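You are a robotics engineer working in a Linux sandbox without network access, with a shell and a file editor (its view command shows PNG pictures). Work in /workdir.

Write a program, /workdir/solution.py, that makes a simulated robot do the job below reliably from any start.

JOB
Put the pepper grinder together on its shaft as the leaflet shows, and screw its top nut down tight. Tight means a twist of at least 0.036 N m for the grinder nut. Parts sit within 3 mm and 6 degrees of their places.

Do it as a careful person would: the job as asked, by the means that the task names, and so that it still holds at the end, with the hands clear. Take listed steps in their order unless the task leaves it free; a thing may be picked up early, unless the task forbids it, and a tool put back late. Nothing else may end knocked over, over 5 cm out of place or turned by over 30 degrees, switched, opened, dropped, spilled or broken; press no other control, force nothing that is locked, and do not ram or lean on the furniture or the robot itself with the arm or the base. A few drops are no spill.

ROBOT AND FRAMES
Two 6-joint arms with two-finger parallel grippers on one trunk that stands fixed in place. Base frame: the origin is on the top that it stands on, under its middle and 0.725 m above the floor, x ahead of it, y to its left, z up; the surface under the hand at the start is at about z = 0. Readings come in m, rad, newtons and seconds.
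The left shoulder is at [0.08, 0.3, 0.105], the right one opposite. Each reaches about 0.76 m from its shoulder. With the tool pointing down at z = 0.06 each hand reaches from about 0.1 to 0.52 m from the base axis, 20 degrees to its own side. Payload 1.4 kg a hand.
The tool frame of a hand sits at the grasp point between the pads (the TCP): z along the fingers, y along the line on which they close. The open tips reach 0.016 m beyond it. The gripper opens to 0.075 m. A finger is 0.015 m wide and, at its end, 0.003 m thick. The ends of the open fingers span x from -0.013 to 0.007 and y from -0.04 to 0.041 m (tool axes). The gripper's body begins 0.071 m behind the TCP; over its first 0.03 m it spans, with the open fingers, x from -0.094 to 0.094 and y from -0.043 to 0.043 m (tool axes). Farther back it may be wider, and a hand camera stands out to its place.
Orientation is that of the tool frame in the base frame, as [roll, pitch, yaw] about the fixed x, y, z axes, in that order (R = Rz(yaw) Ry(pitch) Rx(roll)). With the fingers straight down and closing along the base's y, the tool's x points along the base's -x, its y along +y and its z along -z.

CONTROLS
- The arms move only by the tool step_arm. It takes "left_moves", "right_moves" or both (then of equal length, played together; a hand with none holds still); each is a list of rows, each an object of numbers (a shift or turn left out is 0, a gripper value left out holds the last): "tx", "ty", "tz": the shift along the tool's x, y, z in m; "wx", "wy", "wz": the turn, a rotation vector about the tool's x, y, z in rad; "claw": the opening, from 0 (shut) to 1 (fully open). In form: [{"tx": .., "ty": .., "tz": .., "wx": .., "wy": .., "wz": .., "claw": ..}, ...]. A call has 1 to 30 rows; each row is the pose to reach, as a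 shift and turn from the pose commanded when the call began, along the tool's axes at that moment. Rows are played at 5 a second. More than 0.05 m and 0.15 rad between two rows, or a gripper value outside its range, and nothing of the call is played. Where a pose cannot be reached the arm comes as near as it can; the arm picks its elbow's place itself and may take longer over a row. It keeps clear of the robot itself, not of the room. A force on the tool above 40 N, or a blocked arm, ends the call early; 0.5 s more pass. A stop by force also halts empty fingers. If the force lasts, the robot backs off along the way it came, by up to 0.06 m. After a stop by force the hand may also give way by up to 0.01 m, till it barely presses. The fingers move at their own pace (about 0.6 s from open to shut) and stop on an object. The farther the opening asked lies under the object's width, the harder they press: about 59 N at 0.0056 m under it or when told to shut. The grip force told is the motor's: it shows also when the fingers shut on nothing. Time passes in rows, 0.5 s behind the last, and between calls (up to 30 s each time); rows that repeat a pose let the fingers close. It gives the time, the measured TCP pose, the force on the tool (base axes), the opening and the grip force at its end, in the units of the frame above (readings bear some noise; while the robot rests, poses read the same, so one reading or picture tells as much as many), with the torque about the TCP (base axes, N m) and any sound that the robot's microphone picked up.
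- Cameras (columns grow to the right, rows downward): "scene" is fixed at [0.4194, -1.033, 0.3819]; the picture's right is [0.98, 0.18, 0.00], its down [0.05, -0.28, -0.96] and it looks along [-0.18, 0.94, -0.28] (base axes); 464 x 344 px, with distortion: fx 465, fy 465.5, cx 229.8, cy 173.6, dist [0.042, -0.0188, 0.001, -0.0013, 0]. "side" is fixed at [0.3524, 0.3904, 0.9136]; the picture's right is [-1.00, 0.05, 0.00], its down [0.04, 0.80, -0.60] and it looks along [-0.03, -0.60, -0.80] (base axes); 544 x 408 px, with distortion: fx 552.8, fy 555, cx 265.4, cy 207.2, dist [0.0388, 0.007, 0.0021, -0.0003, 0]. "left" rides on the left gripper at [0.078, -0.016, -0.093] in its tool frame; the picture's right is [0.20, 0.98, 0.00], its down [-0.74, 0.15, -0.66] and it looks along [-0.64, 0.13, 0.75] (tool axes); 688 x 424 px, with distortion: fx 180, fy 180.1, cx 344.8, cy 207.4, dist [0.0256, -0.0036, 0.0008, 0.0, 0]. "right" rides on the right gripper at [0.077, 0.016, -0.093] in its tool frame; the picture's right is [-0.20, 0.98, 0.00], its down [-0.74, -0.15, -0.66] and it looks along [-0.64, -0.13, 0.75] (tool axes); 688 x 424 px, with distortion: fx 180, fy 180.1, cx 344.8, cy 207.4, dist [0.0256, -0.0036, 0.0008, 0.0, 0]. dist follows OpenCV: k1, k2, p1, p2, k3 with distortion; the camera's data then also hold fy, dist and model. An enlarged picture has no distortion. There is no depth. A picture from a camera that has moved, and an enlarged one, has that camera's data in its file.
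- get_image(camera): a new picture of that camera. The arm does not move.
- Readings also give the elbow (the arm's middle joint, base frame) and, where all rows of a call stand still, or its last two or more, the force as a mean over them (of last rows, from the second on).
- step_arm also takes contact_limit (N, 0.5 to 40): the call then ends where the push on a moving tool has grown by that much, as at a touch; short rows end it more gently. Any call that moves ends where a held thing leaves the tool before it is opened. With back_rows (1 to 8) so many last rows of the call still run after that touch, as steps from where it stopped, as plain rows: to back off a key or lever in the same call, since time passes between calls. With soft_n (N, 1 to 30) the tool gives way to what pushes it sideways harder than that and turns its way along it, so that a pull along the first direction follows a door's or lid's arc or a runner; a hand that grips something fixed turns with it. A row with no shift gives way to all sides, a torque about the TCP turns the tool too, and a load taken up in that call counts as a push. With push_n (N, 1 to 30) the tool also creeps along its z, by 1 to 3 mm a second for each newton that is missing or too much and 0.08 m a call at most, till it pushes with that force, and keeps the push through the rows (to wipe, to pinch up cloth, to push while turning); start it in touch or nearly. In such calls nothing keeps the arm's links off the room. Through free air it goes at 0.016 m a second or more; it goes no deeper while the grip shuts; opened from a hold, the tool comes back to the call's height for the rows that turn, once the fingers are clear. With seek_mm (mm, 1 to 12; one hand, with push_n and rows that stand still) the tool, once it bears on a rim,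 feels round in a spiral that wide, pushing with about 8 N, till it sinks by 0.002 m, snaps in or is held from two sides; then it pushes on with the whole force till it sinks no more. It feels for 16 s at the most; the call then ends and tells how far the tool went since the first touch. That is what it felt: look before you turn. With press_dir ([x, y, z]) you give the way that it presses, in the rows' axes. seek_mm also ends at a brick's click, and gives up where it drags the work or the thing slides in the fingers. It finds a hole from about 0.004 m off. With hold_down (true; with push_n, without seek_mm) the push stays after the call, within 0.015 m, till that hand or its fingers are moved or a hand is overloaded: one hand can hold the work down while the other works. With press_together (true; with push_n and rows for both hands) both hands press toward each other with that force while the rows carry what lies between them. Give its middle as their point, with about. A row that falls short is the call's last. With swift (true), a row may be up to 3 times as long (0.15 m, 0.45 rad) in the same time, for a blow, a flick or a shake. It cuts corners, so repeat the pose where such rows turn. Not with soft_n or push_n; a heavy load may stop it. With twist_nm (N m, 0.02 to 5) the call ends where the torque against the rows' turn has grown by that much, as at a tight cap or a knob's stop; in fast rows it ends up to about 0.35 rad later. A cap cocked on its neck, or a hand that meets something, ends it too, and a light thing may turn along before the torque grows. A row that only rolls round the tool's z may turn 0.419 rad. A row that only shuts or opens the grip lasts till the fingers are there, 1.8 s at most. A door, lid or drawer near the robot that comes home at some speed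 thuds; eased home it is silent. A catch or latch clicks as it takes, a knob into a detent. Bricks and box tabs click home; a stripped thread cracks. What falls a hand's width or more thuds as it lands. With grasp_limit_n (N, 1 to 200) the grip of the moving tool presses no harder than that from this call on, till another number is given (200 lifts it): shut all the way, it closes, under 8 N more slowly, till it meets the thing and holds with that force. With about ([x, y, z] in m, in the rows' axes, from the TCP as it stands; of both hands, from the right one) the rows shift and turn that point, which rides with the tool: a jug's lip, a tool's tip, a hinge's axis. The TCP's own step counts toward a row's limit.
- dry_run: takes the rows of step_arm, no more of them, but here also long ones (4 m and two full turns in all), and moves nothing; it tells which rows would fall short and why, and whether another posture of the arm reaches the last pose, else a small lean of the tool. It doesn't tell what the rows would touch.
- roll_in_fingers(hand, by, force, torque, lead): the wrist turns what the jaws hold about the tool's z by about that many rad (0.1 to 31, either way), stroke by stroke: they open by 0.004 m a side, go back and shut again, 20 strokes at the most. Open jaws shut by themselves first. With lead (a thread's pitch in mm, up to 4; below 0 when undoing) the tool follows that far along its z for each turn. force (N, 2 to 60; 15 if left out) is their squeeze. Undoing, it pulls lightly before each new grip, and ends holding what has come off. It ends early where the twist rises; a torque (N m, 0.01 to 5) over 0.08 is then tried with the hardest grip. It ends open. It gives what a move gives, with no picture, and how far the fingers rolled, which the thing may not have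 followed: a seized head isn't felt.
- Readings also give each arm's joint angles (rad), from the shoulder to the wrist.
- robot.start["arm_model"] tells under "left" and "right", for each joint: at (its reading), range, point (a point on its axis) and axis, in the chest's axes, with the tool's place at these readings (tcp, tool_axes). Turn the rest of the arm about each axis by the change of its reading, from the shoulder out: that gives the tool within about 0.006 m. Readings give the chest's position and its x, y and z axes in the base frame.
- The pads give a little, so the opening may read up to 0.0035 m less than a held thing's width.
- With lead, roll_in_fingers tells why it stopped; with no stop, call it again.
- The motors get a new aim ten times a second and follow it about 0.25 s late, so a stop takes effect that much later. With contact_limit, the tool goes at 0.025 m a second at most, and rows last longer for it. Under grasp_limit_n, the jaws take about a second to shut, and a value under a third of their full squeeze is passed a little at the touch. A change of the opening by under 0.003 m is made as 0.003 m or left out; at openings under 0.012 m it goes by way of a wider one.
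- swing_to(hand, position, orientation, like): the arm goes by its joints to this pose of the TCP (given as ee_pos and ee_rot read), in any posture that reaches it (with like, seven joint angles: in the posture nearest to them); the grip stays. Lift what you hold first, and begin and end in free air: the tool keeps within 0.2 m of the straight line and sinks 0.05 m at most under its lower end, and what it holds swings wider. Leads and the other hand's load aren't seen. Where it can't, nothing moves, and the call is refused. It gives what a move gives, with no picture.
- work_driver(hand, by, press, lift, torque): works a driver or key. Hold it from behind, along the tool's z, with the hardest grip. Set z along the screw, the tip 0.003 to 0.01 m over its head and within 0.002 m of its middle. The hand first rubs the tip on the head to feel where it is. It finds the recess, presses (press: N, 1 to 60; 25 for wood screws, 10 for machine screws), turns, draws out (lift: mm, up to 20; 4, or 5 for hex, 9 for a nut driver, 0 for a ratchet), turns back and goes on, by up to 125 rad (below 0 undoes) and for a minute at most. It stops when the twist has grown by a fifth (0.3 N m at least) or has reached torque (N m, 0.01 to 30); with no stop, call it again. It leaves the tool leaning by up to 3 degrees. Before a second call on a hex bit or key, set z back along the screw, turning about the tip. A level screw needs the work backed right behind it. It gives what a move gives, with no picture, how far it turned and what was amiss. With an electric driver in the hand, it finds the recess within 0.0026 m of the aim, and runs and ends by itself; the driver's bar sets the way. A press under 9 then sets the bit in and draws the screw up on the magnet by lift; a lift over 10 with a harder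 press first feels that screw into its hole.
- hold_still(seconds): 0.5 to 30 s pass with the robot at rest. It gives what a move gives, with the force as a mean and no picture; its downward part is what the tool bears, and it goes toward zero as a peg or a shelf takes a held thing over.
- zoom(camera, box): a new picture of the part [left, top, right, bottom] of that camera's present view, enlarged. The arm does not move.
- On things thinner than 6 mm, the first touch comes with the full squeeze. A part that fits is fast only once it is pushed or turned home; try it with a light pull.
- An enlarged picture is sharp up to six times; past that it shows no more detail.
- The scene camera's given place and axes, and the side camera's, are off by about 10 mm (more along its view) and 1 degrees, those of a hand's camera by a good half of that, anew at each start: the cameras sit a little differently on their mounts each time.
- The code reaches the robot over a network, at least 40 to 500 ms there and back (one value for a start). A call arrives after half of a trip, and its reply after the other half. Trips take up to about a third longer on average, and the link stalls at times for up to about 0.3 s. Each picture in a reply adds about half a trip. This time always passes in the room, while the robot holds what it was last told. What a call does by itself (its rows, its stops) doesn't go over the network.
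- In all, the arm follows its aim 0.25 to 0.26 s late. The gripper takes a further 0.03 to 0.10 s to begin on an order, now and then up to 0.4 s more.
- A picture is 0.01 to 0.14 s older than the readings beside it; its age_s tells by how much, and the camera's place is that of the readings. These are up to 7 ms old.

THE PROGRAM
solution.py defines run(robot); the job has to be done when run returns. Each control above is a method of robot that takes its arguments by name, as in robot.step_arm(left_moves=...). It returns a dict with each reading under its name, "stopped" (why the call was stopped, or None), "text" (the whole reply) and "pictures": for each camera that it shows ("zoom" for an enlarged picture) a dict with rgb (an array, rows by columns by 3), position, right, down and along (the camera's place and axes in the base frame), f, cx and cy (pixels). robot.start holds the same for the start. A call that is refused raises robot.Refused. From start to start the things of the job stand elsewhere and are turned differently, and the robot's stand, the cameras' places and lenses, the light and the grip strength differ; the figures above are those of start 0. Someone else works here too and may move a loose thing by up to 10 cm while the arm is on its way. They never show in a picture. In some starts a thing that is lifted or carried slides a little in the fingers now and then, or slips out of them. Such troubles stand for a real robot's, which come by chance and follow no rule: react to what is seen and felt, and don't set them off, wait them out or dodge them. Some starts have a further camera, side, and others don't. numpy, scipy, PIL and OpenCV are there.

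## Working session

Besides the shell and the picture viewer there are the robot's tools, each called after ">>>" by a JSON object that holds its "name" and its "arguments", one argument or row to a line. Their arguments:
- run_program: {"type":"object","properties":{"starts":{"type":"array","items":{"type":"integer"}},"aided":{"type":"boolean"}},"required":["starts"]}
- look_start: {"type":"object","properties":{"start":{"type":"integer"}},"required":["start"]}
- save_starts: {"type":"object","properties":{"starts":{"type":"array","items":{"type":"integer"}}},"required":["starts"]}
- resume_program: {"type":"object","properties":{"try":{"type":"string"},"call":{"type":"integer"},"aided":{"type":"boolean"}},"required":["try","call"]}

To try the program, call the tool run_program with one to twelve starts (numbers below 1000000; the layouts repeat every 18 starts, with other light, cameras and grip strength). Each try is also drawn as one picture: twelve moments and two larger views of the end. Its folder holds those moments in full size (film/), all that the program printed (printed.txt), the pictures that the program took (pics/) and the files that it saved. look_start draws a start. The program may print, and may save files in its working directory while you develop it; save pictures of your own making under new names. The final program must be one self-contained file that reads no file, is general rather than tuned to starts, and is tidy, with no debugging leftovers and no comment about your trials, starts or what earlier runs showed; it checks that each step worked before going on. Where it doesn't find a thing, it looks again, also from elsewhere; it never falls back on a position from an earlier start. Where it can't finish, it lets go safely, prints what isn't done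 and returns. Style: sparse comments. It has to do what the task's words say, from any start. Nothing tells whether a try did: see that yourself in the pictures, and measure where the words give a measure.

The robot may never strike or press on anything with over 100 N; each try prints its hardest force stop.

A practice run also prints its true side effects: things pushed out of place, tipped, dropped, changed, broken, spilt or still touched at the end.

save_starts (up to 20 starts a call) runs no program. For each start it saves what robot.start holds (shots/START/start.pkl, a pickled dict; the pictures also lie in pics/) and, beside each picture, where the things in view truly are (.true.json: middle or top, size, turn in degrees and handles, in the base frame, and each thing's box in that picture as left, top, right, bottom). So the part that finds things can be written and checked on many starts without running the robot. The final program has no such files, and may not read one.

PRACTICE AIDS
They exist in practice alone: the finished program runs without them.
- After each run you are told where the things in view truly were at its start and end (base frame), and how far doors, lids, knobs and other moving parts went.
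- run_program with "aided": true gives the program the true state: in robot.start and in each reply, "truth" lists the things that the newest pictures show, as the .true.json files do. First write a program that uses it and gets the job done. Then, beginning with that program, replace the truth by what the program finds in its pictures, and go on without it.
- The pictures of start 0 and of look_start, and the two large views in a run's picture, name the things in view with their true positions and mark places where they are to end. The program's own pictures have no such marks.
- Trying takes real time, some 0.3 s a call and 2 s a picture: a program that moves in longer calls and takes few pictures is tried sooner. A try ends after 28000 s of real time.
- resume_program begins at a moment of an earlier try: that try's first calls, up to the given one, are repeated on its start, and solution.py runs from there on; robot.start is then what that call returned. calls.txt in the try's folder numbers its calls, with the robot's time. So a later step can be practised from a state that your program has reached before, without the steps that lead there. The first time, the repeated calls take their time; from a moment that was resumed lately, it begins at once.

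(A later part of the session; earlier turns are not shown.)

```bash
cd /workdir && cat dev/src/i_job.py
```

```text
# The heights at which a part on its way down has to find an opening (the first is the shaft's tip), as lifts above its seat.
GATES = {name: [height - SEAT[name] for height in heights] for name, heights in dict(
    cone=(0.136,), ring=(0.136, 0.033), barrel=(0.136, 0.031, SEAT["barrel"]), guide=(0.136, 0.0893),
    collar=(0.136,), head=(0.136, 0.12, 0.1118), nut=(0.136,)).items()}
PECKS = np.array([(0, 0), (0, 0), (-1.2, 0), (1.2, 0), (0, 0), (0, 1.2), (0, -1.2), (-2.4, 0), (2.4, 0)]) * MM
THREAD_START = 0.0062
NUT_OPENING = 0.03
NUT_RAISE = 0.003 * UP
SEATED_TWIST, TIGHT_TWIST = 0.03, 0.07
CARRY_GRIP, TURN_GRIP, FIRM_GRIP = 35, 10, 22


class Job:
    """Does, step by step, whatever is due by what has been seen."""

    def __init__(self, robot):
        self.scene = Scene(robot)
        self.planners = {name: Planner(self.scene, name) for name in ORDER}
        self.todo = list(ORDER)
        self.overlooked = []
        self.gripped = 0.0
        self.snags = 0
        self.tight = False
        self.upset = False

    @property
    def arm(self):
        return self.scene.arm

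    def step(self):
        scene, name = self.scene, self.todo[0]
        lost = [n for n in scene.missing() if n in ("foot", name) or n not in self.overlooked]
        if self.upset:
            self.recover()
        elif lost:
            self.overlooked.append(lost[0])
            scene.find(lost[0], thorough=lost[0] in ("foot", name))
        elif self.arm.load:
            self.place(name)
        elif name in scene.loose:
            self.pick(name, scene.loose[name], self.planners[name].choose_grasp)
            self.move(shifted(self.arm.tool, 0.04 * UP))
            scene.see_load()
        elif name == "nut":
            self.screw()
        else:
            self.check(name)

    def may_move(self, T):
        return self.scene.space(self.arm, without=self.todo[0]).allows(self.arm.line(T, 0.005))

    def move(self, T, speed=0.015, exact=False):
        if not self.may_move(T):
            raise Trouble("the hand has no room to move")
        if self.arm.move(T, speed, rest=1):
            raise Trouble("the arm was stopped")
        if exact:
            self.arm.settle(T)
        self.feel_load()

    def feel_load(self):
        if self.arm.load and self.arm.width < self.gripped - 0.005:
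            raise Trouble("the part has slipped out of the fingers")

    # --- taking and setting down

    def choose(self, name, chooser):
        """The grip that the chooser likes, with the working arm if that will do, else with either."""
        scene = self.scene
        score, arm, grip = chooser([scene.arm])
        if score < FAIR:
            scene.use(scene.other(scene.arm))
            scene.park()
            score, arm, grip = chooser(scene.arms)
        if score <= 0:
            if name in scene.loose:
                scene.forget(name, scene.loose[name].at)
            raise Trouble(f"there is no way to grip the {name}")
        scene.use(arm)
        return grip

    def track(self, name, part, doubt):
        """Measures a part's pose from where the hand is; forgets the part if it is gone."""
        scene, seen = self.scene, part.copy()
        view = scene.picture(around(part, 0.008))
        sunk = part.at[2] - depth_of(part.shape, part.axis) < BOARD_TOP / 2
        others = scene.standing(name) + [scene.board] * int(sunk)
        if follow(view, seen, spread(doubt, doubt, doubt / 2, [1.5 * DEG] * 3), others) < 0.35:
            if name in scene.loose:
                scene.forget(name, part.at)
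            raise Trouble(f"the {name} is not where it was")
        part.T = seen.T

    def reach_for(self, name, part, grip, width):
        """Brings the open fingers round a part, looking at it on the way."""
        scene, arm = self.scene, self.arm
        arm.set_claw(width)
        scene.travel(backed(part.T @ grip, standoff(name)))
        scene.look()
        self.track(name, part, 0.003)
        self.move(part.T @ grip, 0.006)
        self.track(name, part, 0.0015)
        if not self.may_move(part.T @ grip):
            raise Trouble("the hand has no room to move")
        arm.settle(part.T @ grip)

    def close_on(self, name, force):
        arm = self.arm
        if arm.set_claw(0, grasp_limit_n=force) or abs(arm.width - 2 * SHAPES[name].radius + 0.002) > 0.004:
            raise Trouble(f"the fingers have not closed on the {name}")
        self.gripped = arm.width

    def pick(self, name, part, chooser):
        grip = self.choose(name, chooser)
        self.reach_for(name, part, grip, opening(name))
        self.close_on(name, CARRY_GRIP)
        self.arm.load, self.snags = Estimate(inv(self.arm.tool) @ part.T, None, part.shape), 0
        self.scene.loose.pop(name, None)
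        self.scene.stack.pop(name, None)

    def let_go(self, name):
        """Opens the fingers and draws them back."""
        arm = self.arm
        arm.set_claw(opening(name))
        arm.load = None
        arm.play([arm.q], rest=1)
        far = standoff(name) + 0.005
        ways = [shifted(backed(arm.tool, far * k), far * (1 - k) * UP) for k in (1, 0.5, 0)]
        arm.move(next(filter(self.may_move, ways), ways[0]), 0.015, rest=1)

    def set_down(self, name):
        scene, arm = self.scene, self.arm
        rest = self.planners[name].choose_rest(arm)
        if rest is None:
            raise Trouble(f"there is no place to set the {name} down")
        scene.travel(shifted(rest, 0.035 * UP) @ inv(arm.load.T))
        scene.look()
        with suppress(Trouble):
            scene.see_load()
        held = arm.held
        self.move(shifted(arm.tool, np.r_[rest[:2, 3], BOARD_TOP + depth_of(held.shape, held.axis)] - held.at), 0.008, True)
        scene.forget(name, arm.held.at)
        self.let_go(name)

    # --- threading on the shaft

    def place(self, name):
        score, grip, slide = self.planners[name].choose_mount(self.arm)
        if score < 0.03 or self.snags > 2:
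            return self.set_down(name)
        self.scene.travel(self.scene.seat(name, GATES[name][0] + 0.022) @ grip)
        self.feel_load()
        self.scene.look()
        self.watch()
        self.lower(name, slide)

    def aim(self, name, lift, aside=0.0):
        """The tool pose, with the present heading, that holds the part's underside so high above its seat."""
        held, under = self.arm.held, -SHAPES[name].height / 2 * UP
        R = held.T[:3, :3]
        if angle(held.axis, UP) > DEG:
            R = turn_between(held.axis, UP) @ R
        return pose(R, apply(self.scene.seat(name, lift), under) + aside - R @ under) @ inv(self.arm.load.T)

    def steer(self, name, lift, aside=0.0):
        for k in range(6):
            T = self.aim(name, lift, aside)
            if np.abs(offset(T, self.arm.tool) / ([0.4 * MM, 0.4 * MM, 0.8 * MM] + [DEG] * 3)).max() < 1:
                break
            self.move(T, 0.01)

    def lift(self, name):
        return self.arm.held.at[2] - self.scene.seat(name)[2, 3]

    def watch(self):
        """Measures the held part and the foot from one posture."""
        if not self.scene.see_foot(self.scene.see_load()):
            self.lose_foot()

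    def lose_foot(self):
        self.scene.forget("foot", self.scene.foot.at * [1, 1, 0])
        raise Trouble("the foot is not where it was")

    def line_up(self, name, lift, aside):
        for _ in range(3):
            if angle(self.arm.held.axis, UP) > 8 * DEG and lift < min(GATES[name][0], 0.03):
                raise Trouble(f"the {name} has swung in the fingers")
            self.steer(name, lift, aside)
            self.watch()
            if np.linalg.norm(offset(self.arm.tool, self.aim(name, lift, aside))[:3]) < 1.5 * MM:
                return self.steer(name, lift, aside)

    def pass_gate(self, name, gate, slide):
        """Lowers the part through an opening; where it catches, lifts it and tries a little to the side."""
        scene, arm, low = self.scene, self.arm, max(gate - 0.0045, slide)
        enough = gate - 1.4 * MM if name == "nut" else low + 2 * MM
        over_ring = name == "barrel" and gate == GATES[name][1]
        for peck in PECKS[:3 if name == "guide" and gate < GATES[name][0] else None]:
            ahead = unit(arm.camera().axis * [1, 1, 0])
            aside = peck[0] * ahead + peck[1] * np.cross(UP, ahead)
            if over_ring:
                aside += (scene.mounted()["ring"].at - scene.foot.at) * [1, 1, 0]
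            self.line_up(name, gate + 0.002, aside)
            self.move(self.aim(name, low, aside), 0.002)
            if self.lift(name) > enough - 0.8 * MM:
                self.watch()
            if self.lift(name) < enough:
                return
            self.move(shifted(arm.tool, (gate + 0.004 - low) * UP), 0.004)
        raise Trouble(f"the {name} does not go down")

    def lower(self, name, slide):
        """Takes the held part down the shaft and lets it go there."""
        scene, arm = self.scene, self.arm
        for gate in GATES[name]:
            if gate < self.lift(name) + 0.002:
                self.pass_gate(name, gate, slide)
        if name == "nut":
            self.turn(shifted(self.arc(arm.tool, arm.held.at, -0.1), -0.002 * UP))
        else:
            self.move(self.aim(name, slide), 0.01)
            self.steer(name, slide)
        self.feel_load()
        scene.stack[name] = seated(name, THREAD_START * (name == "nut"))
        self.let_go(name)

    def measure(self, name):
        """How far a part on the shaft is above its seat, beside it and aslant."""
        scene, lifts = self.scene, [0] + [gate for gate in GATES[name] if 0 < gate < 0.045]
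        middle = Estimate(scene.seat(name, max(lifts) / 2), None, SHAPES[name])
        there, seen = np.linalg.norm(self.arm.tool[:3, 3] - middle.at) < 0.12, False
        for attempt in range(3):
            if attempt or not there:
                scene.approach(middle.at, middle.shape.bound, [self.arm.camera().at], 0.4)
            scene.look()
            view = scene.picture(around(middle, 0.006 + max(lifts) / 2))
            seen = scene.see_foot(view, name)
            if not seen:
                continue
            parts = [Estimate(scene.seat(name, lift), None, middle.shape) for lift in lifts]
            shares = [follow(view, part, spread(0.0015, 0.0015, 0.003, [3 * DEG] * 3), scene.standing(name)) for part in parts]
            if max(shares) > 0.42:
                part = parts[np.argmax(shares)]
                scene.stack[name] = inv(scene.foot.T) @ pose(turn_between(UP, part.axis), part.at)
                off = part.at - scene.seat(name)[:3, 3]
                return off[2], np.linalg.norm(off[:2]), angle(part.axis, UP)
        if not seen:
            self.lose_foot()
        scene.forget(name, scene.foot.at * [1, 1, 0])
        raise Trouble(f"the {name} is not on the shaft")

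    def check(self, name):
        """Ticks off a part that sits at its place; else takes it again and seats it."""
        scene, planner = self.scene, self.planners[name]
        above, beside, aslant = self.measure(name)
        if above < 2 * MM and aslant < 4 * DEG and (name != "barrel" or beside < (1.6 + 0.4 * planner.setbacks) * MM):
            play = scene.stack[name][:3, 3] * [0.7, 0.7, 0] * (name in ("ring", "barrel"))
            scene.stack[name] = shifted(seated(name), play)
            self.todo.remove(name)
            return
        planner.setbacks += 1
        if name == "guide" and planner.setbacks % 2 and above < 0.015:
            self.todo.insert(0, "barrel")
        self.reseat(self.todo[0])

    def reseat(self, name):
        planner = self.planners[name]
        self.pick(name, self.scene.mounted()[name], planner.choose_regrip)
        self.move(shifted(self.arm.tool, 0.003 * UP))
        self.lower(name, planner.rate_mounts(self.arm, inv(self.arm.load.T)[None])[1][0])

    # --- the nut

    def arc(self, T, centre, step, count=29):
        """Tool poses that turn from this one about the upright through centre, as far as the arm can."""
        path = pose(about(2, step * np.arange(1, count + 1)), centre) @ pose(p=-centre) @ T
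        score = rate(self.scene.space(self.arm, NUT_OPENING, without="nut"), path[None])
        good = np.flatnonzero(score[:np.argmin(np.r_[score > 0.05, False])] > 0.4)
        return path[:good[-1] + 1 if len(good) else 0]

    def turn(self, path, **options):
        """Follows an arc. Returns whether the twist has ended it."""
        stopped = len(path) and self.arm.play(self.arm.joints_for(path), rest=1, **options)
        if stopped and "torque" not in stopped:
            raise Trouble("the arm was stopped at the nut")
        return bool(stopped)

    def screw(self):
        """Ticks off the nut if it is down and tight; else sets it straight or screws it down."""
        above, _, aslant = self.measure("nut")
        if self.tight and above < 2 * MM:
            self.todo.remove("nut")
        elif above > THREAD_START + 2 * MM or above > THREAD_START - MM and aslant > 6 * DEG:
            self.planners["nut"].setbacks += 1
            self.reseat("nut")
        else:
            self.tight, nut = False, self.scene.mounted()["nut"]
            nut.T = pose(p=nut.at)
            grip = shifted(self.choose("nut", self.planners["nut"].choose_regrip), NUT_RAISE)
            self.reach_for("nut", nut, grip, NUT_OPENING)
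            self.run_down(nut, grip)
            self.tighten(nut, grip)
            self.see_nut(nut)
            self.move(nut.T @ grip)
            self.let_go("nut")

    def take_nut(self, nut, grip, force, go_back=True):
        """Closes the fingers on the nut, after going back for a new stroke. Returns its height above its seat."""
        def square():
            turn = rotvec(self.arm.tool[:3, :3] @ grip[:3, :3].T)[2]
            return pose(about(2, turn), nut.at) @ grip

        gaps = [self.see_nut(nut)]
        if go_back:
            self.turn(self.arc(square(), nut.at, 0.1))
            gaps.append(self.see_nut(nut))
        self.arm.settle(square(), 0.7 * MM, 2)
        self.close_on("nut", force)
        return np.mean(gaps)

    def run_down(self, nut, grip):
        """Turns the nut, stroke by stroke, till it meets the head."""
        press = min(0.0018 + 0.0007 * self.planners["nut"].setbacks, 0.004)
        gaps, turned = [], 0.0
        while turned < 80:
            gap = self.take_nut(nut, grip, TURN_GRIP)
            path = shifted(self.arc(self.arm.tool, nut.at, -0.1), -press * UP)
            near = gap < 1.5 * MM
            felt = self.turn(path, twist_nm=SEATED_TWIST if near else 0.2)
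            self.arm.set_claw(NUT_OPENING)
            stalled = any(at < turned - 11 and old - gap < 0.6 * MM for at, old in gaps)
            if near and (felt or stalled):
                return
            if felt or stalled or len(path) < 3:
                break
            gaps.append((turned, gap))
            turned += 0.1 * len(path)
        raise Trouble("the nut does not run down its thread")

    def tighten(self, nut, grip):
        """Twists the nut, pressing the foot against the board, till the twist is felt twice running."""
        arm, felt = self.arm, False
        for force in np.linspace(4, 8, 9):
            before = felt
            self.take_nut(nut, grip, FIRM_GRIP, go_back=not before)
            arm.bear(force)
            felt = self.turn(self.arc(arm.tool, nut.at, -0.04, 12), twist_nm=TIGHT_TWIST)
            # A stop ends the pressing by itself.
            if not felt:
                arm.bear(-force)
            arm.set_claw(NUT_OPENING)
            if felt and before:
                self.tight = True
                return
        raise Trouble("the nut does not get tight")

    def see_nut(self, nut):
        """Follows the nut and the stack under it. Returns the nut's height above its seat on the head."""
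        scene, head = self.scene, self.scene.mounted()["head"]
        view = scene.picture(np.r_[around(nut, 0.008), around(head, 0.002)])
        if follow(view, nut, spread(0.003, 0.003, 0.001, [0.5 * DEG] * 3), [head]) < 0.35:
            raise Trouble("the nut is not where it was")
        nut.T = pose(p=nut.at)
        scene.foot.T = pose(p=[*nut.at[:2], scene.foot.at[2]])
        head = scene.mounted()["head"]
        follow(view, head, spread([0.001] * 3, [DEG] * 3), [nut])
        scene.stack["nut"] = inv(scene.foot.T) @ nut.T
        return nut.at[2] - head.at[2] - (seated("nut") - seated("head"))[2, 3]

    # --- setbacks and the end

    def recover(self):
        """Frees the hand, unless it holds a part in the open."""
        scene, arm, name = self.scene, self.arm, self.todo[0]
        self.upset, self.snags = False, self.snags + 1
        arm.play([arm.q], rest=2, claw=0 if arm.load else None)
        pinch = apply(arm.tool, PINCH)
        axis = scene.last_seen.get("foot", np.zeros(3)) if scene.foot is None else scene.foot.at
        at_shaft = np.linalg.norm((pinch - axis)[:2]) < 0.02
        if arm.load:
            threaded = at_shaft and arm.held.at[2] - arm.load.shape.height / 2 < BOARD_TOP + SHAFT.height - MM
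            if arm.width > self.gripped - 0.005 and not threaded:
                return
            if at_shaft:
                scene.stack[name] = seated(name)
            else:
                scene.forget(name, pinch * [1, 1, 0])
        if arm.load or at_shaft or pinch[2] < 0.065:
            self.let_go(name)

    def finish(self):
        """Sets down what is still held and takes the hand away."""
        if self.upset:
            self.recover()
        if self.arm.load:
            self.set_down(self.todo[0])
        self.arm.set_claw(OPENING)
        self.scene.park()


def run(robot):
    job = Job(robot)
    try:
        job.scene.begin()
        for _ in range(200):
            if not job.todo or job.planners[job.todo[0]].setbacks > 9:
                break
            try:
                job.step()
            except (Trouble, robot.Refused) as trouble:
                print(f"Setback: {trouble}")
                job.planners[job.todo[0]].setbacks += 1
                job.upset = True
        job.finish()
    except (Trouble, robot.Refused) as trouble:
        print(f"Stopped: {trouble}")
    print("Not done: " + ", ".join(job.todo) if job.todo else "The grinder is put together and its nut is tight.")
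```

```bash
cd /workdir && cat dev/src/h_plan.py dev/src/f_space.py
```

```text
TURNS = np.arange(24) * 15 * DEG
LEANS = np.arange(-24, 24) * 7.5 * DEG
TIPPINGS = np.arange(-3, 4)
FAIR = 0.15


def holds(name, turns=TURNS[:, None], leans=LEANS):
    """Tool poses that pinch a part, in its frame, by turn about its axis and lean toward it."""
    R = hand_poses(turns, leans)
    return pose(R, (HELD_AT[name] - SHAPES[name].height / 2) * UP - R @ PINCH)


def backed(T, distance):
    return T @ pose(p=[0, 0, -distance])


def opening(name):
    return min(2 * SHAPES[name].radius + 0.015, OPENING)


def standoff(name):
    return SHAPES[name].bound + 0.025


def rate(space, path):
    """How good each series of tool poses is (first axis: the series' steps); 0 if it can't be done."""
    shape, path = path.shape[1:-2], path.reshape(len(path), -1, 4, 4)
    q = space.arm.joints_for(path)
    score = np.minimum(space.arm.slack(q).min(0) - 0.06, 0.3) / 0.3
    score[np.abs(np.diff(q, axis=0)).max((0, 2), initial=0) > 1.0] = 0
    for step in q:
        good = score > 0
        if good.any():
            score[good] = np.minimum(score[good], space.clearance(step[good], snug=8) / 0.02)
    return np.maximum(score, 0).reshape(shape)


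class Planner:
    """Chooses grips. A part that can't be mounted from where it lies is set down on the board and taken anew."""

    def __init__(self, scene, name):
        self.scene, self.name, self.shape = scene, name, SHAPES[name]
        self.arms, self.setbacks = scene.arms, 0

    def varied(self, score):
        """After setbacks, other choices get their turn."""
        return score * self.scene.random.uniform(1 - min(0.15 * self.setbacks, 0.6), 1, np.shape(score))

    def rate_tools(self, arm, tools, part):
        """Scores for coming to these tool poses with open fingers and lifting from there."""
        back, score = standoff(self.name), np.zeros(tools.shape[:-2])
        sound = (np.abs(tools[..., 2, 1]) < 0.55) & (tools[..., 2, 2] < -0.2)
        tools = tools[sound]
        space = self.scene.space(arm, opening(self.name), without=self.name)
        space.bodies.append((part, 0))
        if len(tools):
            path = [backed(tools, d) for d in (0, 0.005, 0.01, back / 2, back)] + [shifted(tools, 0.04 * UP)]
            score[sound] = rate(space, np.array(path)) * (1 - 0.3 * np.abs(tools[:, 2, 1]))
        return score

    def rate_grasps(self, arm, T, higher=0.0):
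        tools = shifted(T @ holds(self.name), higher * UP)
        return self.rate_tools(arm, tools, Estimate(T, None, self.shape)) * (1 - higher / 0.005)

    def rate_mounts(self, arm, grips):
        """Scores for threading the part with these tool poses in its frame, and how far it has to slide alone."""
        scene, name = self.scene, self.name
        space = scene.space(arm, opening(name), without=name)
        top, leans = SHAFT.height - SEAT[name], np.arctan2(grips[..., 2, 0], grips[..., 2, 2]) % (2 * np.pi) - np.pi
        sound = np.abs(leans - 33 * DEG) < 21 * DEG
        best, slide = np.zeros(grips.shape[:-2]), np.zeros(grips.shape[:-2])
        grips = grips[sound]
        for lift in (0.012, 0.007, 0.002, 0.0)[:3 if name == "guide" else 4] * bool(len(grips)):
            low = scene.seat(name, lift) @ grips
            path = np.array([low, scene.seat(name, (lift + top) / 2) @ grips, scene.seat(name, top + 0.025) @ grips,
                             backed(low, self.shape.radius + 0.03)])
            score = np.zeros_like(best)
            score[sound] = rate(space, path) * (1 - 12 * lift) * (1 - ((leans[sound] - 35 * DEG) / (24 * DEG)) ** 2)
            slide[score > best], best = lift, np.maximum(best, score)
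        return best, slide

    def free_places(self, count):
        """Places on the board, far from everything and from each other."""
        scene = self.scene
        points = apply(scene.board.T, grid(np.arange(-9, 10) * 0.02, np.arange(-5, 6) * 0.022, BOARD_TOP)).reshape(-1, 3)
        room = np.min([np.linalg.norm((points - part.at)[:, :2], axis=1) - part.shape.bound * (0.7, 1)[part is not scene.foot]
                       for part in scene.standing(self.name)], 0)
        out = np.linalg.norm(points - scene.arms[0].foot, axis=1)
        score, places = np.minimum(room - self.shape.bound - 0.015, 0.05) * (1.3 - np.abs(out - 0.3)), []
        while len(places) < count and score.max() > 0:
            places.append(points[score.argmax()])
            score = score * np.minimum(np.linalg.norm(points - places[-1], axis=1) / 0.1, 1)
        return places

    def rests(self, stage):
        """Poses to set the part down in: upright, or, a stage farther from the shaft, lying."""
        axes = [UP] if stage == 0 else [heading(a) for a in TURNS[::2]]
        return [pose(level_frame(axis), place + depth_of(self.shape, axis) * UP)
                for place in self.free_places((14, 5)[stage]) for axis in axes]

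    def stages(self):
        """For no, one and two regrasps: what a grip is worth by arm and lean, and the rests that it goes by."""
        worth = np.array([self.rate_mounts(arm, holds(self.name))[0].max(0) for arm in self.arms])
        yield worth, []
        for stage in range(2):
            before, rests = worth, []
            for T in self.rests(stage):
                takes = np.array([self.rate_grasps(arm, T).max(0) for arm in self.arms])
                onward = 0.6 * np.minimum(takes, before).max()
                puts = np.max([np.roll(takes, k, 1) * (1 - 0.04 * k * k) for k in TIPPINGS], 0)
                worth = np.maximum(worth, np.minimum(0.6 * puts, onward))
                rests += [(onward, T)] * int(onward > 0)
            yield worth, rests

    def choose_grasp(self, arms):
        """The score of the best grasp of the loose part, its arm, and its tool pose in the part's frame."""
        self.arms, part = arms, self.scene.loose[self.name]
        ends = [part.T, part.T @ pose(about(0, np.pi))][:1 + (self.name in ALIKE_ENDS)]
        ways = [(T, higher) for T in ends for higher in (0, 0.003)[:1 + (abs(part.axis[2]) > 0.7)]]
        grasps = self.varied(np.array([[self.rate_grasps(arm, *way) for arm in arms] for way in ways]))
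        for worth, _ in self.stages():
            score = np.minimum(grasps, worth[:, None]) + 0.1 * grasps * worth[:, None]
            if score.max() > FAIR or not grasps.any():
                break
        way, k, turn, lean = np.unravel_index(score.argmax(), score.shape)
        part.T, higher = ways[way]
        return score.max(), arms[k], shifted(holds(self.name)[turn, lean], higher * part.T[2, :3])

    def choose_regrip(self, arms):
        """Likewise for the part on the shaft."""
        part, grips = self.scene.mounted()[self.name], holds(self.name)
        score = self.varied(np.array([np.minimum(self.rate_tools(arm, part.T @ grips, part), self.rate_mounts(arm, grips)[0])
                                      for arm in arms]))
        k, turn, lean = np.unravel_index(score.argmax(), score.shape)
        return score.max(), arms[k], grips[turn, lean]

    def choose_mount(self, arm):
        """The score of the best way to thread the held part, the tool's pose in its frame, and its slide."""
        grips = pose(about(2, np.arange(72) * 5 * DEG)) @ inv(arm.load.T)
        score, slide = self.rate_mounts(arm, grips)
        nearby = range(20) if self.name == "nut" else range(-6, 7)
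        best = ndimage.minimum_filter1d(score, 3, mode="wrap") + 0.4 * np.mean([np.roll(score, k) for k in nearby], 0)
        k = self.varied(best * (score > 0)).argmax()
        return score[k], grips[k], slide[k]

    def choose_rest(self, arm):
        """The pose to let the held part go in: resting on the board, or tipped so that it falls to rest."""
        closing = arm.load.T[1, :3] * [1, 1, 0]
        spin = pose(about(2, np.arctan2(closing[0], closing[1])))
        best = (0, None)
        for _, rests in self.stages():
            for onward, T in rests:
                turned = T @ pose(about(2, TURNS if T[2, 2] > 0.5 else np.array([0, np.pi])))[:, None]
                tipped = turned @ pose(about(1, TIPPINGS * 7.5 * DEG)) @ spin
                for P in tipped.reshape(-1, 4, 4):
                    P[2, 3] = BOARD_TOP + depth_of(self.shape, P[:3, 2])
                score = self.rate_tools(arm, tipped @ inv(arm.load.T), Estimate(T, None, self.shape))
                score = self.varied(score * (1 - 0.04 * TIPPINGS ** 2))
                value = min(0.6 * score.max(), onward) + 0.1 * score.max() * onward
                if value > best[0]:
                    best = (value, tipped.reshape(-1, 4, 4)[score.argmax()])
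            if best[0] > FAIR / 2:
                break
        return best[1]


POST = Balls(np.array([(0, 0, 0.02), (-0.005, 0, 0.07)] + [(-0.2 * z, 0, z) for z in np.arange(0.12, 0.7, 0.04)]),
             np.array([0.06, 0.05] + [0.035] * 15))
ARM_BASE = Hull(box((-0.05, 0.05), (-0.112, 0.112), (-0.001, 0.006)) + box((-0.05, 0.05), (-0.05, 0.05), (0.12,)))
BESIDE_TABLE = Hull(box((0.3, 1.5), (0.39, 1.5), (-0.1, 1.5)))


class Space:
    """What one arm has to keep clear of: bodies, each with the room it is given, a floor and two sides."""

    def __init__(self, arm, bodies, floor, sides, width, load):
        self.arm, self.bodies, self.floor, self.sides = arm, bodies, floor, sides
        self.width, self.load = width, load

    def gaps(self, q, snug=1.0):
        """For each posture, the gap to each thing; those to the floor and to bodies without room count snug times."""
        q = np.atleast_2d(q)
        if len(q) > 300:
            return np.vstack([self.gaps(q[k:k + 300], snug) for k in range(0, len(q), 300)])
        centres, radii = self.arm.balls(q, self.width)
        if self.load is not None:
            inside = np.linspace(-1, 1, 3) * max(self.load.shape.height / 2 - self.load.shape.radius / 2, 0)
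            held = apply(self.arm.tool_at(q) @ self.load.T, inside[:, None] * UP)
            centres, radii = np.concatenate([centres, held], 1), np.r_[radii, [1.15 * self.load.shape.radius] * 3]
        own = np.linalg.norm(centres[:, :ROOT_BALLS, None] - centres[:, None, ARM_BALLS::4], axis=3)
        gaps = [((centres[..., 2] - radii)[:, ROOT_BALLS + 1:].min(1) - self.floor) * snug,
                (np.minimum(centres[..., 1] - self.sides[0], self.sides[1] - centres[..., 1]) - radii).min(1),
                (own - radii[:ROOT_BALLS, None] - radii[ARM_BALLS::4]).min((1, 2)) - 0.02]
        for body, room in self.bodies:
            gap = (body.shape.distance(apply(inv(body.T), centres[:, 2:])) - radii[2:]).min(1)
            gaps.append(gap - room if room else gap * snug)
        return np.array(gaps).T

    def clearance(self, q, snug=1.0):
        return self.gaps(q, snug).min(1)

    def open_between(self, a, b, margin):
        """Whether the joint-space line is clear; near its ends it may be as tight as they are."""
        count = int(np.abs(b - a).max() / 0.03) + 3
        gaps = self.gaps(np.linspace(a, b, count))
        run = np.linspace(0, np.abs(b - a).max(), count)[:, None] * 0.05
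        return bool((gaps >= np.minimum(np.minimum(gaps[0] + run, gaps[-1] + run[::-1]) - 1.5 * MM, margin)).all())

    def allows(self, path):
        """Whether a short move, which may lead close by things, runs into nothing."""
        path = np.r_[[self.arm.q], path]
        gaps, slack = self.gaps(path), self.arm.slack(path)
        return bool((gaps >= np.minimum(gaps[0], 0) - 0.004).all() and slack.min() >= min(slack[0], 0) - 0.01)

    def above(self, q):
        """The posture raised at the shoulder till it clears the floor, if nothing is in the way."""
        raised = q - np.outer(np.arange(14) * 0.05, np.eye(6)[1])
        over = raised[(self.gaps(raised)[:, 0] > 0.01) & (self.arm.slack(raised) > 0.03)]
        return over[0] if len(over) and self.open_between(q, over[0], 0.005) else q

    def route(self, goal, margin):
        """Joint-space corners from the arm's posture to the goal, or None."""
        if self.arm.slack(goal) < 0 or self.gaps(goal)[0, 1:].min() < -2 * MM:
            return None
        start, end = self.above(self.arm.q), self.above(goal)
        middle = self.connect(start, end, margin)
        if middle is None:
            return None
        corners = [self.arm.q, start, *middle, goal]
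        return [b for a, b in zip(corners, corners[1:]) if np.abs(b - a).max() > 1e-6]

    def connect(self, start, goal, margin):
        if self.open_between(start, goal, margin):
            return [goal]
        random = np.random.default_rng(0)
        low = np.minimum(start, goal) - [0.7, 1.0, 0.8, 0.7, 0.4, 0.6]
        high = np.maximum(start, goal) + [0.7, 0.2, 0.6, 0.3, 0.4, 0.6]
        near = [q + random.normal(0, 0.2, (60, 6)) - [0, 0.2, 0, 0, 0, 0] for q in (start, goal)]
        lifted = [q - [0, up, 0, 0, 0, 0] for q in (start, goal) for up in (0.15, 0.3, 0.5)]
        stops = np.vstack(near + lifted + [random.uniform(low, high, (160, 6))])
        stops = stops[self.arm.slack(stops) > 0.03]
        stops = np.vstack([start, goal, stops[self.clearance(stops) > margin]])
        length = np.linalg.norm((stops[:, None] - stops) * [1, 1, 1, 0.7, 0.6, 0.4], axis=2) + 0.15
        checked = set()
        for _ in range(400):
            cost, before = csgraph.dijkstra(length, indices=1, return_predecessors=True)
            if not np.isfinite(cost[0]):
                break
            corners = [0]
            while corners[-1] != 1:
                corners.append(before[corners[-1]])
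            for leg in zip(corners, corners[1:]):
                if leg not in checked and not self.open_between(*stops[list(leg)], margin):
                    length[leg] = length[leg[::-1]] = 0
                    break
                checked.add(leg)
            else:
                return list(stops[corners[1:]])
        return None
```

```bash
cd /workdir && cat dev/src/g_scene.py
```

```text
LOOK_ALIKE = dict(head="barrel", barrel="head", cone="nut", nut="cone")


def hand_poses(headings, leans):
    """Turns of the tool with its fingers leaning forward from straight down and closing level."""
    return about(2, headings) @ about(1, np.pi - leans)


def seated(name, lift=0.0):
    """The pose, in the foot's frame, of a part at its place or so much above it."""
    return pose(p=[0, 0, SEAT[name] + lift + (SHAPES[name].height - SHAFT.height) / 2])


def righted(foot, tilt):
    """The pose of the foot, rocked back on the board till it leans no more than this."""
    lean, half = np.cross(UP, foot.axis), SHAFT.height / 2
    x, y, _ = foot.at - half * foot.axis
    return pose(rot(unit(lean) * min(np.linalg.norm(lean), tilt)), [x, y, BOARD_TOP]) @ pose(p=half * UP)


def around(body, extra):
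    """The corners of a box round a body."""
    r, h = body.shape.radius + extra, body.shape.height / 2 + extra
    return apply(body.T, box((-r, r), (-r, r), (-h, h)))


class Scene:
    """What is known of the things on the table, and the looking that keeps it true."""

    def __init__(self, robot):
        self.robot = robot
        self.random = np.random.default_rng(0)
        self.arms = [Arm(robot, side) for side in ("right", "left")]
        self.board = self.leaflet = self.foot = None
        self.loose, self.last_seen = {}, {}
        self.stack = {}  # the poses of the parts on the shaft, in the foot's frame
        self.views = []

    def begin(self):
        """Finds board and leaflet in the first pictures, then looks over the table."""
        bodies = [self.body_of(arm) for arm in self.arms] + [Estimate(np.eye(4), None, POST)]
        views = [self.view(arm, arm.camera(), arm.lens) for arm in self.arms]
        views += [View(picture, Estimate(camera_pose(picture), spread([0.015] * 3, [DEG] * 3)), bodies)
                  for name, picture in self.robot.start["pictures"].items() if name not in ("right", "left")]
        self.board = find_board(views)
        first = [view for view in views if support(view, self.board)[0] > 0.4]
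        if not first:
            raise Trouble("the board is not in sight")
        for arm, view in zip(self.arms, views):
            if view in first:
                arm.learn(view.camera)
        self.leaflet = find_leaflet(first, self.board)
        self.survey(self.area(0.07), 6)
        self.leaflet.T = find_leaflet(first + self.views, self.board).T

    # --- where things are

    def mounted(self):
        if self.foot is None:
            return {}
        return {name: Estimate(self.foot.T @ T, None, SHAPES[name]) for name, T in self.stack.items()}

    def standing(self, without=None):
        things = {**self.loose, **self.mounted(), "foot": self.foot}
        return [thing for name, thing in things.items() if thing is not None and name != without]

    def missing(self):
        known = [*self.loose, *self.stack] + ["foot"] * (self.foot is not None)
        return [name for name in ("foot", "guide", "head", "barrel", "ring", "cone", "collar", "nut")
                if name not in known and SHAPES[name] not in [arm.load.shape for arm in self.arms if arm.load]]

    def forget(self, name, place):
        """Notes that a part is no longer where it was."""
        self.last_seen[name], self.views = place, []
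        self.loose.pop(name, None)
        self.stack.pop(name, None)
        if name == "foot":
            self.foot = None

    def body_of(self, arm):
        return Estimate(np.eye(4), None, Balls(*arm.balls(arm.q, arm.width, coarse=True)))

    def other(self, arm):
        return self.arms[arm is self.arms[0]]

    def post(self, arm):
        return Estimate(pose(p=arm.errors[:3]), None, POST)

    def disc(self):
        return Estimate(self.foot.T @ pose(p=[0, 0, (DISC.height - SHAFT.height) / 2]), None, DISC)

    def assembly(self, T, cov, doubtful=()):
        """The foot with the parts on it; the doubtful ones only block the sight."""
        names = sorted(self.stack, key=lambda name: name in doubtful)
        pieces = [SHAPES["foot"]] + [Placed(SHAPES[name], self.stack[name]) for name in names]
        return Estimate(T, cov, Union(pieces, 1 + sum(name not in doubtful for name in names)))

    def seat(self, name, lift=0.0):
        return self.foot.T @ seated(name, lift)

    def area(self, beyond):
        """Points on the table, up to so far beyond the board."""
        xs, ys = (np.arange(-reach, reach + 1e-6, 0.03) for reach in BOARD_HALF + beyond)
        points = apply(self.board.T, grid(xs, ys, 0.02).reshape(-1, 3))
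        return points[self.within_reach(points)]

    def within_reach(self, points):
        x, y, _ = apply(inv(self.leaflet.T), points).T
        near = np.min([np.linalg.norm(points - arm.foot, axis=1) for arm in self.arms], 0) < 0.7
        return near & ((np.abs(x) > 0.21) | (y < 0)) & (BESIDE_TABLE.distance(points) > 0.04) & (points[:, 0] > -0.08)

    # --- getting about

    def space(self, arm, width=None, load=None, without=None, floor=0.0):
        doubt = (0,) if self.arms[0].calibrated else (-0.06, 0.06)
        bodies = [(Estimate(self.leaflet.T @ pose(p=[x, 0, 0]), None, LEAFLET), 0.004) for x in doubt]
        bodies += [(self.board, 0), (self.post(arm), 0.015), (self.body_of(self.other(arm)), 0.03),
                   (Estimate(np.eye(4), None, BESIDE_TABLE), 0.001)]
        bodies += [(part, 0.003) for name, part in self.loose.items() if name != without]
        bodies += [(part, 0) for name, part in self.mounted().items() if name != without]
        if self.foot is not None:
            bodies += [(self.disc(), 0), (Estimate(self.foot.T, None, SHAFT), 0)]
        sides = min(-0.46, apply(self.board.T, BOARD.corners)[:, 1].min() - 0.17), 0.46
        return Space(arm, bodies, floor, sides, arm.width if width is None else width, load)

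    def way(self):
        """The space for free moves: above whatever may stand on the table unnoticed."""
        return self.space(self.arm, load=self.arm.load, floor=0.15 if self.foot is None else 0.09)

    def drive(self, corners):
        arm = self.arm
        for corner in corners:
            if arm.swing(corner, rest=int(corner is corners[-1])):
                raise Trouble("the arm was stopped on its way")
            if np.abs(offset(arm.tool, arm.tool_at(corner)) / ([0.02] * 3 + [0.12] * 3)).max() > 1:
                raise Trouble("the arm fell short on its way")

    def go_to_any(self, postures, margin=0.025):
        """Takes the working arm to the first of these postures that there is a way to."""
        for room in (margin, margin / 2):
            for q in postures[:4]:
                corners = self.way().route(q, room)
                if corners is not None:
                    self.drive(corners)
                    return True
        return False

    def travel(self, T):
        if not self.go_to_any([self.arm.joints_for(T)]):
            raise Trouble("there is no clear way for the arm")

    def parking(self):
        """Postures with the working arm folded up over its base, first those that leave the other most room."""
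        arm, other = self.arm, self.other(self.arm)
        q = self.random.uniform([-1.2, -0.3, 1.2, 0.9, 0, 0], [1.2, 0.3, 2.0, 1.45, 0, 0], (600, 6))
        room = np.minimum(self.way().clearance(q), 0.04)
        work = [self.board] + [self.loose[name] for name in ORDER if name in self.loose][:1]
        busy = np.vstack([np.linspace(thing.at + 0.12 * UP, (thing.at + other.foot) / 2 + 0.3 * UP, 4) for thing in work])
        centres, _ = arm.balls(q, arm.width, coarse=True)
        away = np.linalg.norm(centres[:, ROOT_BALLS:, None] - busy, axis=3).min((1, 2))
        return q[np.argsort(-10 * room - away)]

    def park(self):
        if not self.go_to_any(self.parking()):
            raise Trouble("there is no place to put the arm away")

    def use(self, arm):
        if arm is not self.arm:
            self.park()
            self.arm = arm
        if not arm.calibrated:
            self.survey(self.area(0.0), 5)

    # --- looking

    def pixels(self, points):
        """Where these points fall in the working hand's picture, and that picture's size."""
        local, lens = apply(inv(self.arm.camera_at(self.arm.q)), points), self.arm.lens
        flat = local[..., :2] / np.maximum(local[..., 2:], 0.02)
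        bulge = 1 + lens["dist"][0] * (flat ** 2).sum(-1, keepdims=True)
        return [lens["cx"], lens["cy"]] + lens["f"] * flat * bulge, np.array(lens["rgb"].shape[1::-1])

    def in_sight(self, point):
        pixel, size = self.pixels(point)
        return bool((np.abs(pixel - size / 2) < size / 2).all())

    def picture(self, points=None):
        """A new view of the working hand's camera: the whole picture, or enlarged round these points."""
        arm = self.arm
        if points is None:
            whole = self.robot.get_image(camera=arm.side)["pictures"][arm.side]
            arm.find_fingers(whole)
            return self.view(arm, arm.camera(), whole)
        pixels, size = self.pixels(points)
        pixels = np.clip(pixels, 0, size)
        half = size * np.clip((np.ptp(pixels, axis=0) / size).max(), 1 / 6, 0.9) / 2
        middle = np.clip((pixels.min(0) + pixels.max(0)) / 2, half, size - half)
        frame = [int(round(x)) for x in np.r_[middle - half, middle + half]]
        return self.view(arm, arm.camera(), self.robot.zoom(camera=arm.side, box=frame)["pictures"]["zoom"])

    def view(self, arm, camera, picture):
        blockers = [self.body_of(self.other(arm)), self.post(arm)] + [self.leaflet] * (self.leaflet is not None)
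        riders = [Estimate(inv(arm.eye()), None, gripper_shape(arm.width, 0.0006))]
        if arm.load:
            riders.append(Estimate(inv(arm.eye()) @ arm.load.T, None, arm.load.shape))
        return View(picture, camera, blockers, riders)

    def look(self):
        """Takes a whole picture and corrects the working arm by the board's edges in it."""
        view = self.picture()
        doubt = view.f[0] * np.sqrt(view.camera.cov.diagonal()[3:].max())
        fit([view], [self.board], [r for r in (30, 20, 12, 8) if r < 6 * doubt + 4] + [5, 3, 2, 2], self.standing())
        if support(view, self.board, self.standing())[0] > 0.4:
            self.arm.learn(view.camera)
        else:
            view.camera = self.arm.camera()
        return view

    def see_load(self):
        """Measures how the held part sits in the fingers, where it may have slid or swung. Returns the view."""
        arm, shape = self.arm, self.arm.load.shape
        view = self.picture(np.r_[around(arm.held, 0.006), [arm.held.at - (shape.height / 2 + 0.03) * UP]])
        rider, others = view.riders.pop(), self.standing()
        pinch = view.camera.T @ inv(arm.eye()) @ pose(p=PINCH)
        slips = [(depth * unit(arm.held.at - view.camera.at), 0) for depth in (0, 0.005, -0.005)]
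        slips += [(-slide * UP, swing) for slide in np.arange(0, min(shape.height, 0.04), 0.007) for swing in (0, 14, -14)]
        tries = []
        for shift, swing in slips + [(0 * UP, 30), (0 * UP, -30)]:
            swung = pinch @ pose(about(1, swing * DEG)) @ pose(p=-PINCH) @ arm.load.T
            held = Estimate(shifted(swung, shift), None, shape)
            for doubt in (3, 1)[not tries:]:
                follow(view, held, doubt ** 2 * spread([1.5 * MM] * 3, [3 * DEG] * 3), others)
            share, count = support(view, held, others)
            x, y, z = apply(inv(held.T), pinch[:3, 3])
            pinched = np.hypot(x, y) < shape.radius and abs(z) < shape.height / 2 + 0.005
            tries.append((pinched * share * min(count / 60, 1) - 0.04 * bool(tries), held))
            if tries[-1][0] > 0.65:
                break
        share, held = max(tries, key=lambda pair: pair[0])
        if share < 0.28:
            raise Trouble("the part is not to be seen between the fingers")
        rider.T = inv(view.camera.T) @ held.T
        arm.load.T = arm.eye() @ rider.T
        view.riders.append(rider)
        return view

    def see_foot(self, upper, doubtful=None):
        """Fits the foot, with what is on it, and the camera to this view and a lower one. False if it is gone."""
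        marks = [self.disc()] + [part for name, part in self.mounted().items() if name in ORDER[3:]]
        lowest = next((mark for mark in marks if self.in_sight(mark.at)), marks[0])
        views, loose, tries = [self.picture(around(lowest, 0.008)), upper], list(self.loose.values()), []
        self.arm.cov[BASE, BASE] += spread([0.3 * MM, 0.3 * MM, MM], [0.05 * DEG] * 3)
        ahead = unit((self.foot.at - upper.camera.at) * [1, 1, 0])
        rocking = np.r_[np.cross(ahead, UP) * SHAFT.height / 2, ahead]
        for doubt, tilt in ((0.0007, 0), (0.006, 0), (0.0007, DEG)):
            cov = self.foot.cov + spread(doubt, doubt, [0] * 4) + np.outer(rocking, rocking) * tilt ** 2
            camera = self.arm.camera()
            whole, prior = self.assembly(righted(self.foot, 0), cov), camera.cov
            for view in views:
                view.camera = camera
            search(views[0], whole, loose)
            fit(views[:1], [whole], (6, 4), loose)
            sure, camera.cov = self.assembly(whole.T, cov, (doubtful, *ORDER[:3])), prior
            fit(views, [sure], (16, 12, 8)[:3 * bool(tilt)] + (6, 4, 3, 2, 2), loose)
            shares, counts = np.array([support(view, sure, loose) for view in views]).T
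            tries.append((shares @ counts / (counts.sum() + 10) - 0.03 * len(tries), sure, camera))
            if tries[-1][0] > 0.58:
                break
        share, sure, upper.camera = max(tries, key=lambda found: found[0])
        if share > 0.36:
            self.foot = Estimate(righted(sure, 0.7 * DEG), sure.cov * spread(1, 1, [0] * 4), self.foot.shape)
            self.arm.learn(upper.camera)
        return share > 0.36

    def viewpoints(self, aims, ranges, margin, count):
        """Clear postures from which the camera looks at one of the aims from within these ranges."""
        arm, draw, aims = self.arm, self.random.uniform, self.random.choice(np.atleast_2d(aims), count)
        out = np.arctan2(aims[:, 1] - arm.foot[1], aims[:, 0] - arm.foot[0])
        R = hand_poses(out + draw(-1.5, 1.5, count), draw(-0.3, 0.9, count))
        sight = unit(np.c_[draw(-0.4, 0, count), draw(-0.3, 0.3, count), np.ones(count)])
        local = arm.eye()[:3, 3] + sight * draw(*ranges, count)[:, None]
        q = arm.joints_for(pose(R, aims - (R @ local[..., None])[..., 0]))
        q = q[arm.slack(q) > 0.12]
        return q[self.way().clearance(q) > margin] if len(q) else q

    def sights(self, q, points):
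        """How well each point would show from each posture: about 1 from 0.3 m straight above."""
        tools = self.arm.tool_at(q)
        eyes = apply(tools, self.arm.eye()[:3, 3])[:, None]
        x, y, z = np.moveaxis((points - eyes) @ tools[:, :3, :3], -1, 0)
        seen = (x > -0.65 * z) & (x < 0.1 * z) & (np.abs(y) < 1.1 * z)
        walls = [Estimate(self.leaflet.T, None, LEAFLET), self.body_of(self.other(self.arm))]
        tall = [Estimate(part.T, None, Balls(np.outer([-0.4, 0, 0.4], UP) * part.shape.height, part.shape.radius + 0.003))
                for part in self.standing("foot")]
        for body in walls + tall:
            seen &= ~body.shape.hides(apply(inv(body.T), points), apply(inv(body.T), eyes))
        distance = np.linalg.norm(points - eyes, axis=2)
        return seen * np.minimum(0.3 / distance, 1.2) ** 2 * (eyes - points)[..., 2] / distance

    def survey(self, area, count):
        """Looks over these points of the table from several sides."""
        unseen, been, self.views = np.ones(len(area)), [self.arm.q], self.views[-6:]
        for _ in range(count):
            q = self.viewpoints(area[unseen > np.median(unseen) - 1e-9], (0.22, 0.42), 0.035, 1000)[:120]
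            if not len(q):
                continue
            novelty = np.min([np.linalg.norm(q - b, axis=1) for b in been], 0)
            if self.go_to_any(q[np.argsort(-(self.sights(q, area) * unseen).sum(1) * np.minimum(novelty, 1.0))], 0.03):
                been.append(self.arm.q)
                self.views.append(self.look())
                unseen *= np.exp(-1.5 * self.sights(self.arm.q[None], area)[0])
        self.arm.calibrated |= count > 0

    def approach(self, point, size, eyes=(), slope=0.72):
        """Goes where the camera sees this point closely, and from another side than these eyes did."""
        q = self.viewpoints(point, (0.16, 0.45), 0.027, 2000)
        if not len(q):
            return False
        rays = self.arm.camera_at(q)[:, :3, 3] - point
        score = np.minimum(0.2 / np.linalg.norm(rays, axis=1), 1) * np.exp(-((unit(rays)[:, 2] - slope) / 0.3) ** 2)
        score *= (self.sights(q, point + size * directions(8) * [0.8, 0.8, 0.2]) > 0).mean(1) ** 3 + 1e-3
        for eye in eyes:
            score *= np.minimum(np.arccos(unit(rays) @ unit(eye - point)), 0.8)
        return self.go_to_any(q[np.argsort(-score)])

    def close_views(self, name, point):
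        """Enlarged views from two sides of what has the part's colour near this point."""
        views, size = [], (DISC if name == "foot" else SHAPES[name]).bound
        while len(views) < 2 and self.approach(point, size, [view.camera.at for view in views]):
            whole = self.look()
            places = self.spots([whole], name)
            if not views and not (np.linalg.norm((places - point)[:, :2], axis=1) < 0.02 + size).any():
                break
            views.append(self.picture(point + (0.025 + size) * directions(30) + [0, 0, 0.02 * (name == "foot")]))
        return views

    def fixtures(self):
        bases = [Estimate(pose(p=arm.foot + arm.errors[:3]), None, ARM_BASE) for arm in self.arms]
        return [Estimate(self.leaflet.T, None, LEAFLET), self.post(self.arm), *bases]

    def spots(self, views, name):
        colour = "barrel" if name == "foot" and "barrel" in self.stack else name
        places = spots(views, self.board, colour, self.fixtures() + self.standing())
        return places[self.within_reach(places)]

    def inspect(self, name, point):
        """Looks closely at a point, and notes the part, or the one like it, if it is there."""
        views = self.close_views(name, point)
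        if len(views) < 2:
            return
        if name == "foot":
            tries = []
            for first in views:
                foot = self.assembly(pose(p=[*point[:2], BOARD_TOP + SHAFT.height / 2]), None)
                follow(first, foot, spread(0.012, 0.012, [0] * 4), self.standing())
                tries.append((min(follow(view, foot, spread(0.003, 0.003, [0] * 4), self.standing()) for view in views), foot))
            share, foot = max(tries, key=lambda pair: pair[0])
            if share > 0.35:
                self.foot = Estimate(foot.T, spread(0.002, 0.002, [0] * 4), SHAPES[name])
            return
        others = [self.board, *self.standing()]
        for _ in range(2):
            found = {n: recognise(views, self.board, n, point, others) for n in (name, LOOK_ALIKE.get(name))
                     if n in self.missing()}
            best = max(found, key=lambda n: found[n][1])
            part, share = found[best]
            if share > 0.6 or np.linalg.norm((part.at - point)[:2]) < 0.004:
                break
            point = np.r_[part.at[:2], point[2]]
        if best in ALIKE_ENDS and part.axis[2] < 0:
            part.T = part.T @ pose(about(0, np.pi))
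        rest = rest_of(self.board, part)
        free = min(thing.shape.distance(apply(inv(thing.T), part.at)) for thing in self.fixtures()) > 0.003
        if free and share > (0.5 if rest is None else 0.42):
            part.T = pose(level_frame(part.axis), part.at) if rest is None else rest
            self.loose[best] = part

    def find(self, name, thorough):
        """Looks for a part in the views at hand, then round its last place, then ever farther and with both hands."""
        wide = self.area(0.22)
        near = wide[np.linalg.norm(wide - self.last_seen.get(name, wide[0] + 9), axis=1) < 0.14]
        rounds = [(self.arm, near, 0), (self.arm, near, 2), (self.arm, self.area(0.08), 5)]
        if thorough:
            rounds += [(self.arm, wide, 8)] + [(self.other(self.arm), wide, 6)] * (self.arm.load is None)
        tried = []
        for arm, area, count in rounds:
            if count and not len(area):
                continue
            self.use(arm)
            self.survey(area, count)
            places = self.spots(self.views, name)[:6]
            fresh = [p for p in places if sum(np.linalg.norm(p - old) < 0.012 for old in tried) < 1 + (count > 5)]
            for point in fresh[:4]:
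                tried.append(point)
                self.inspect(name, point)
                if name not in self.missing():
                    return
        raise Trouble(f"the {name} was not found")
```

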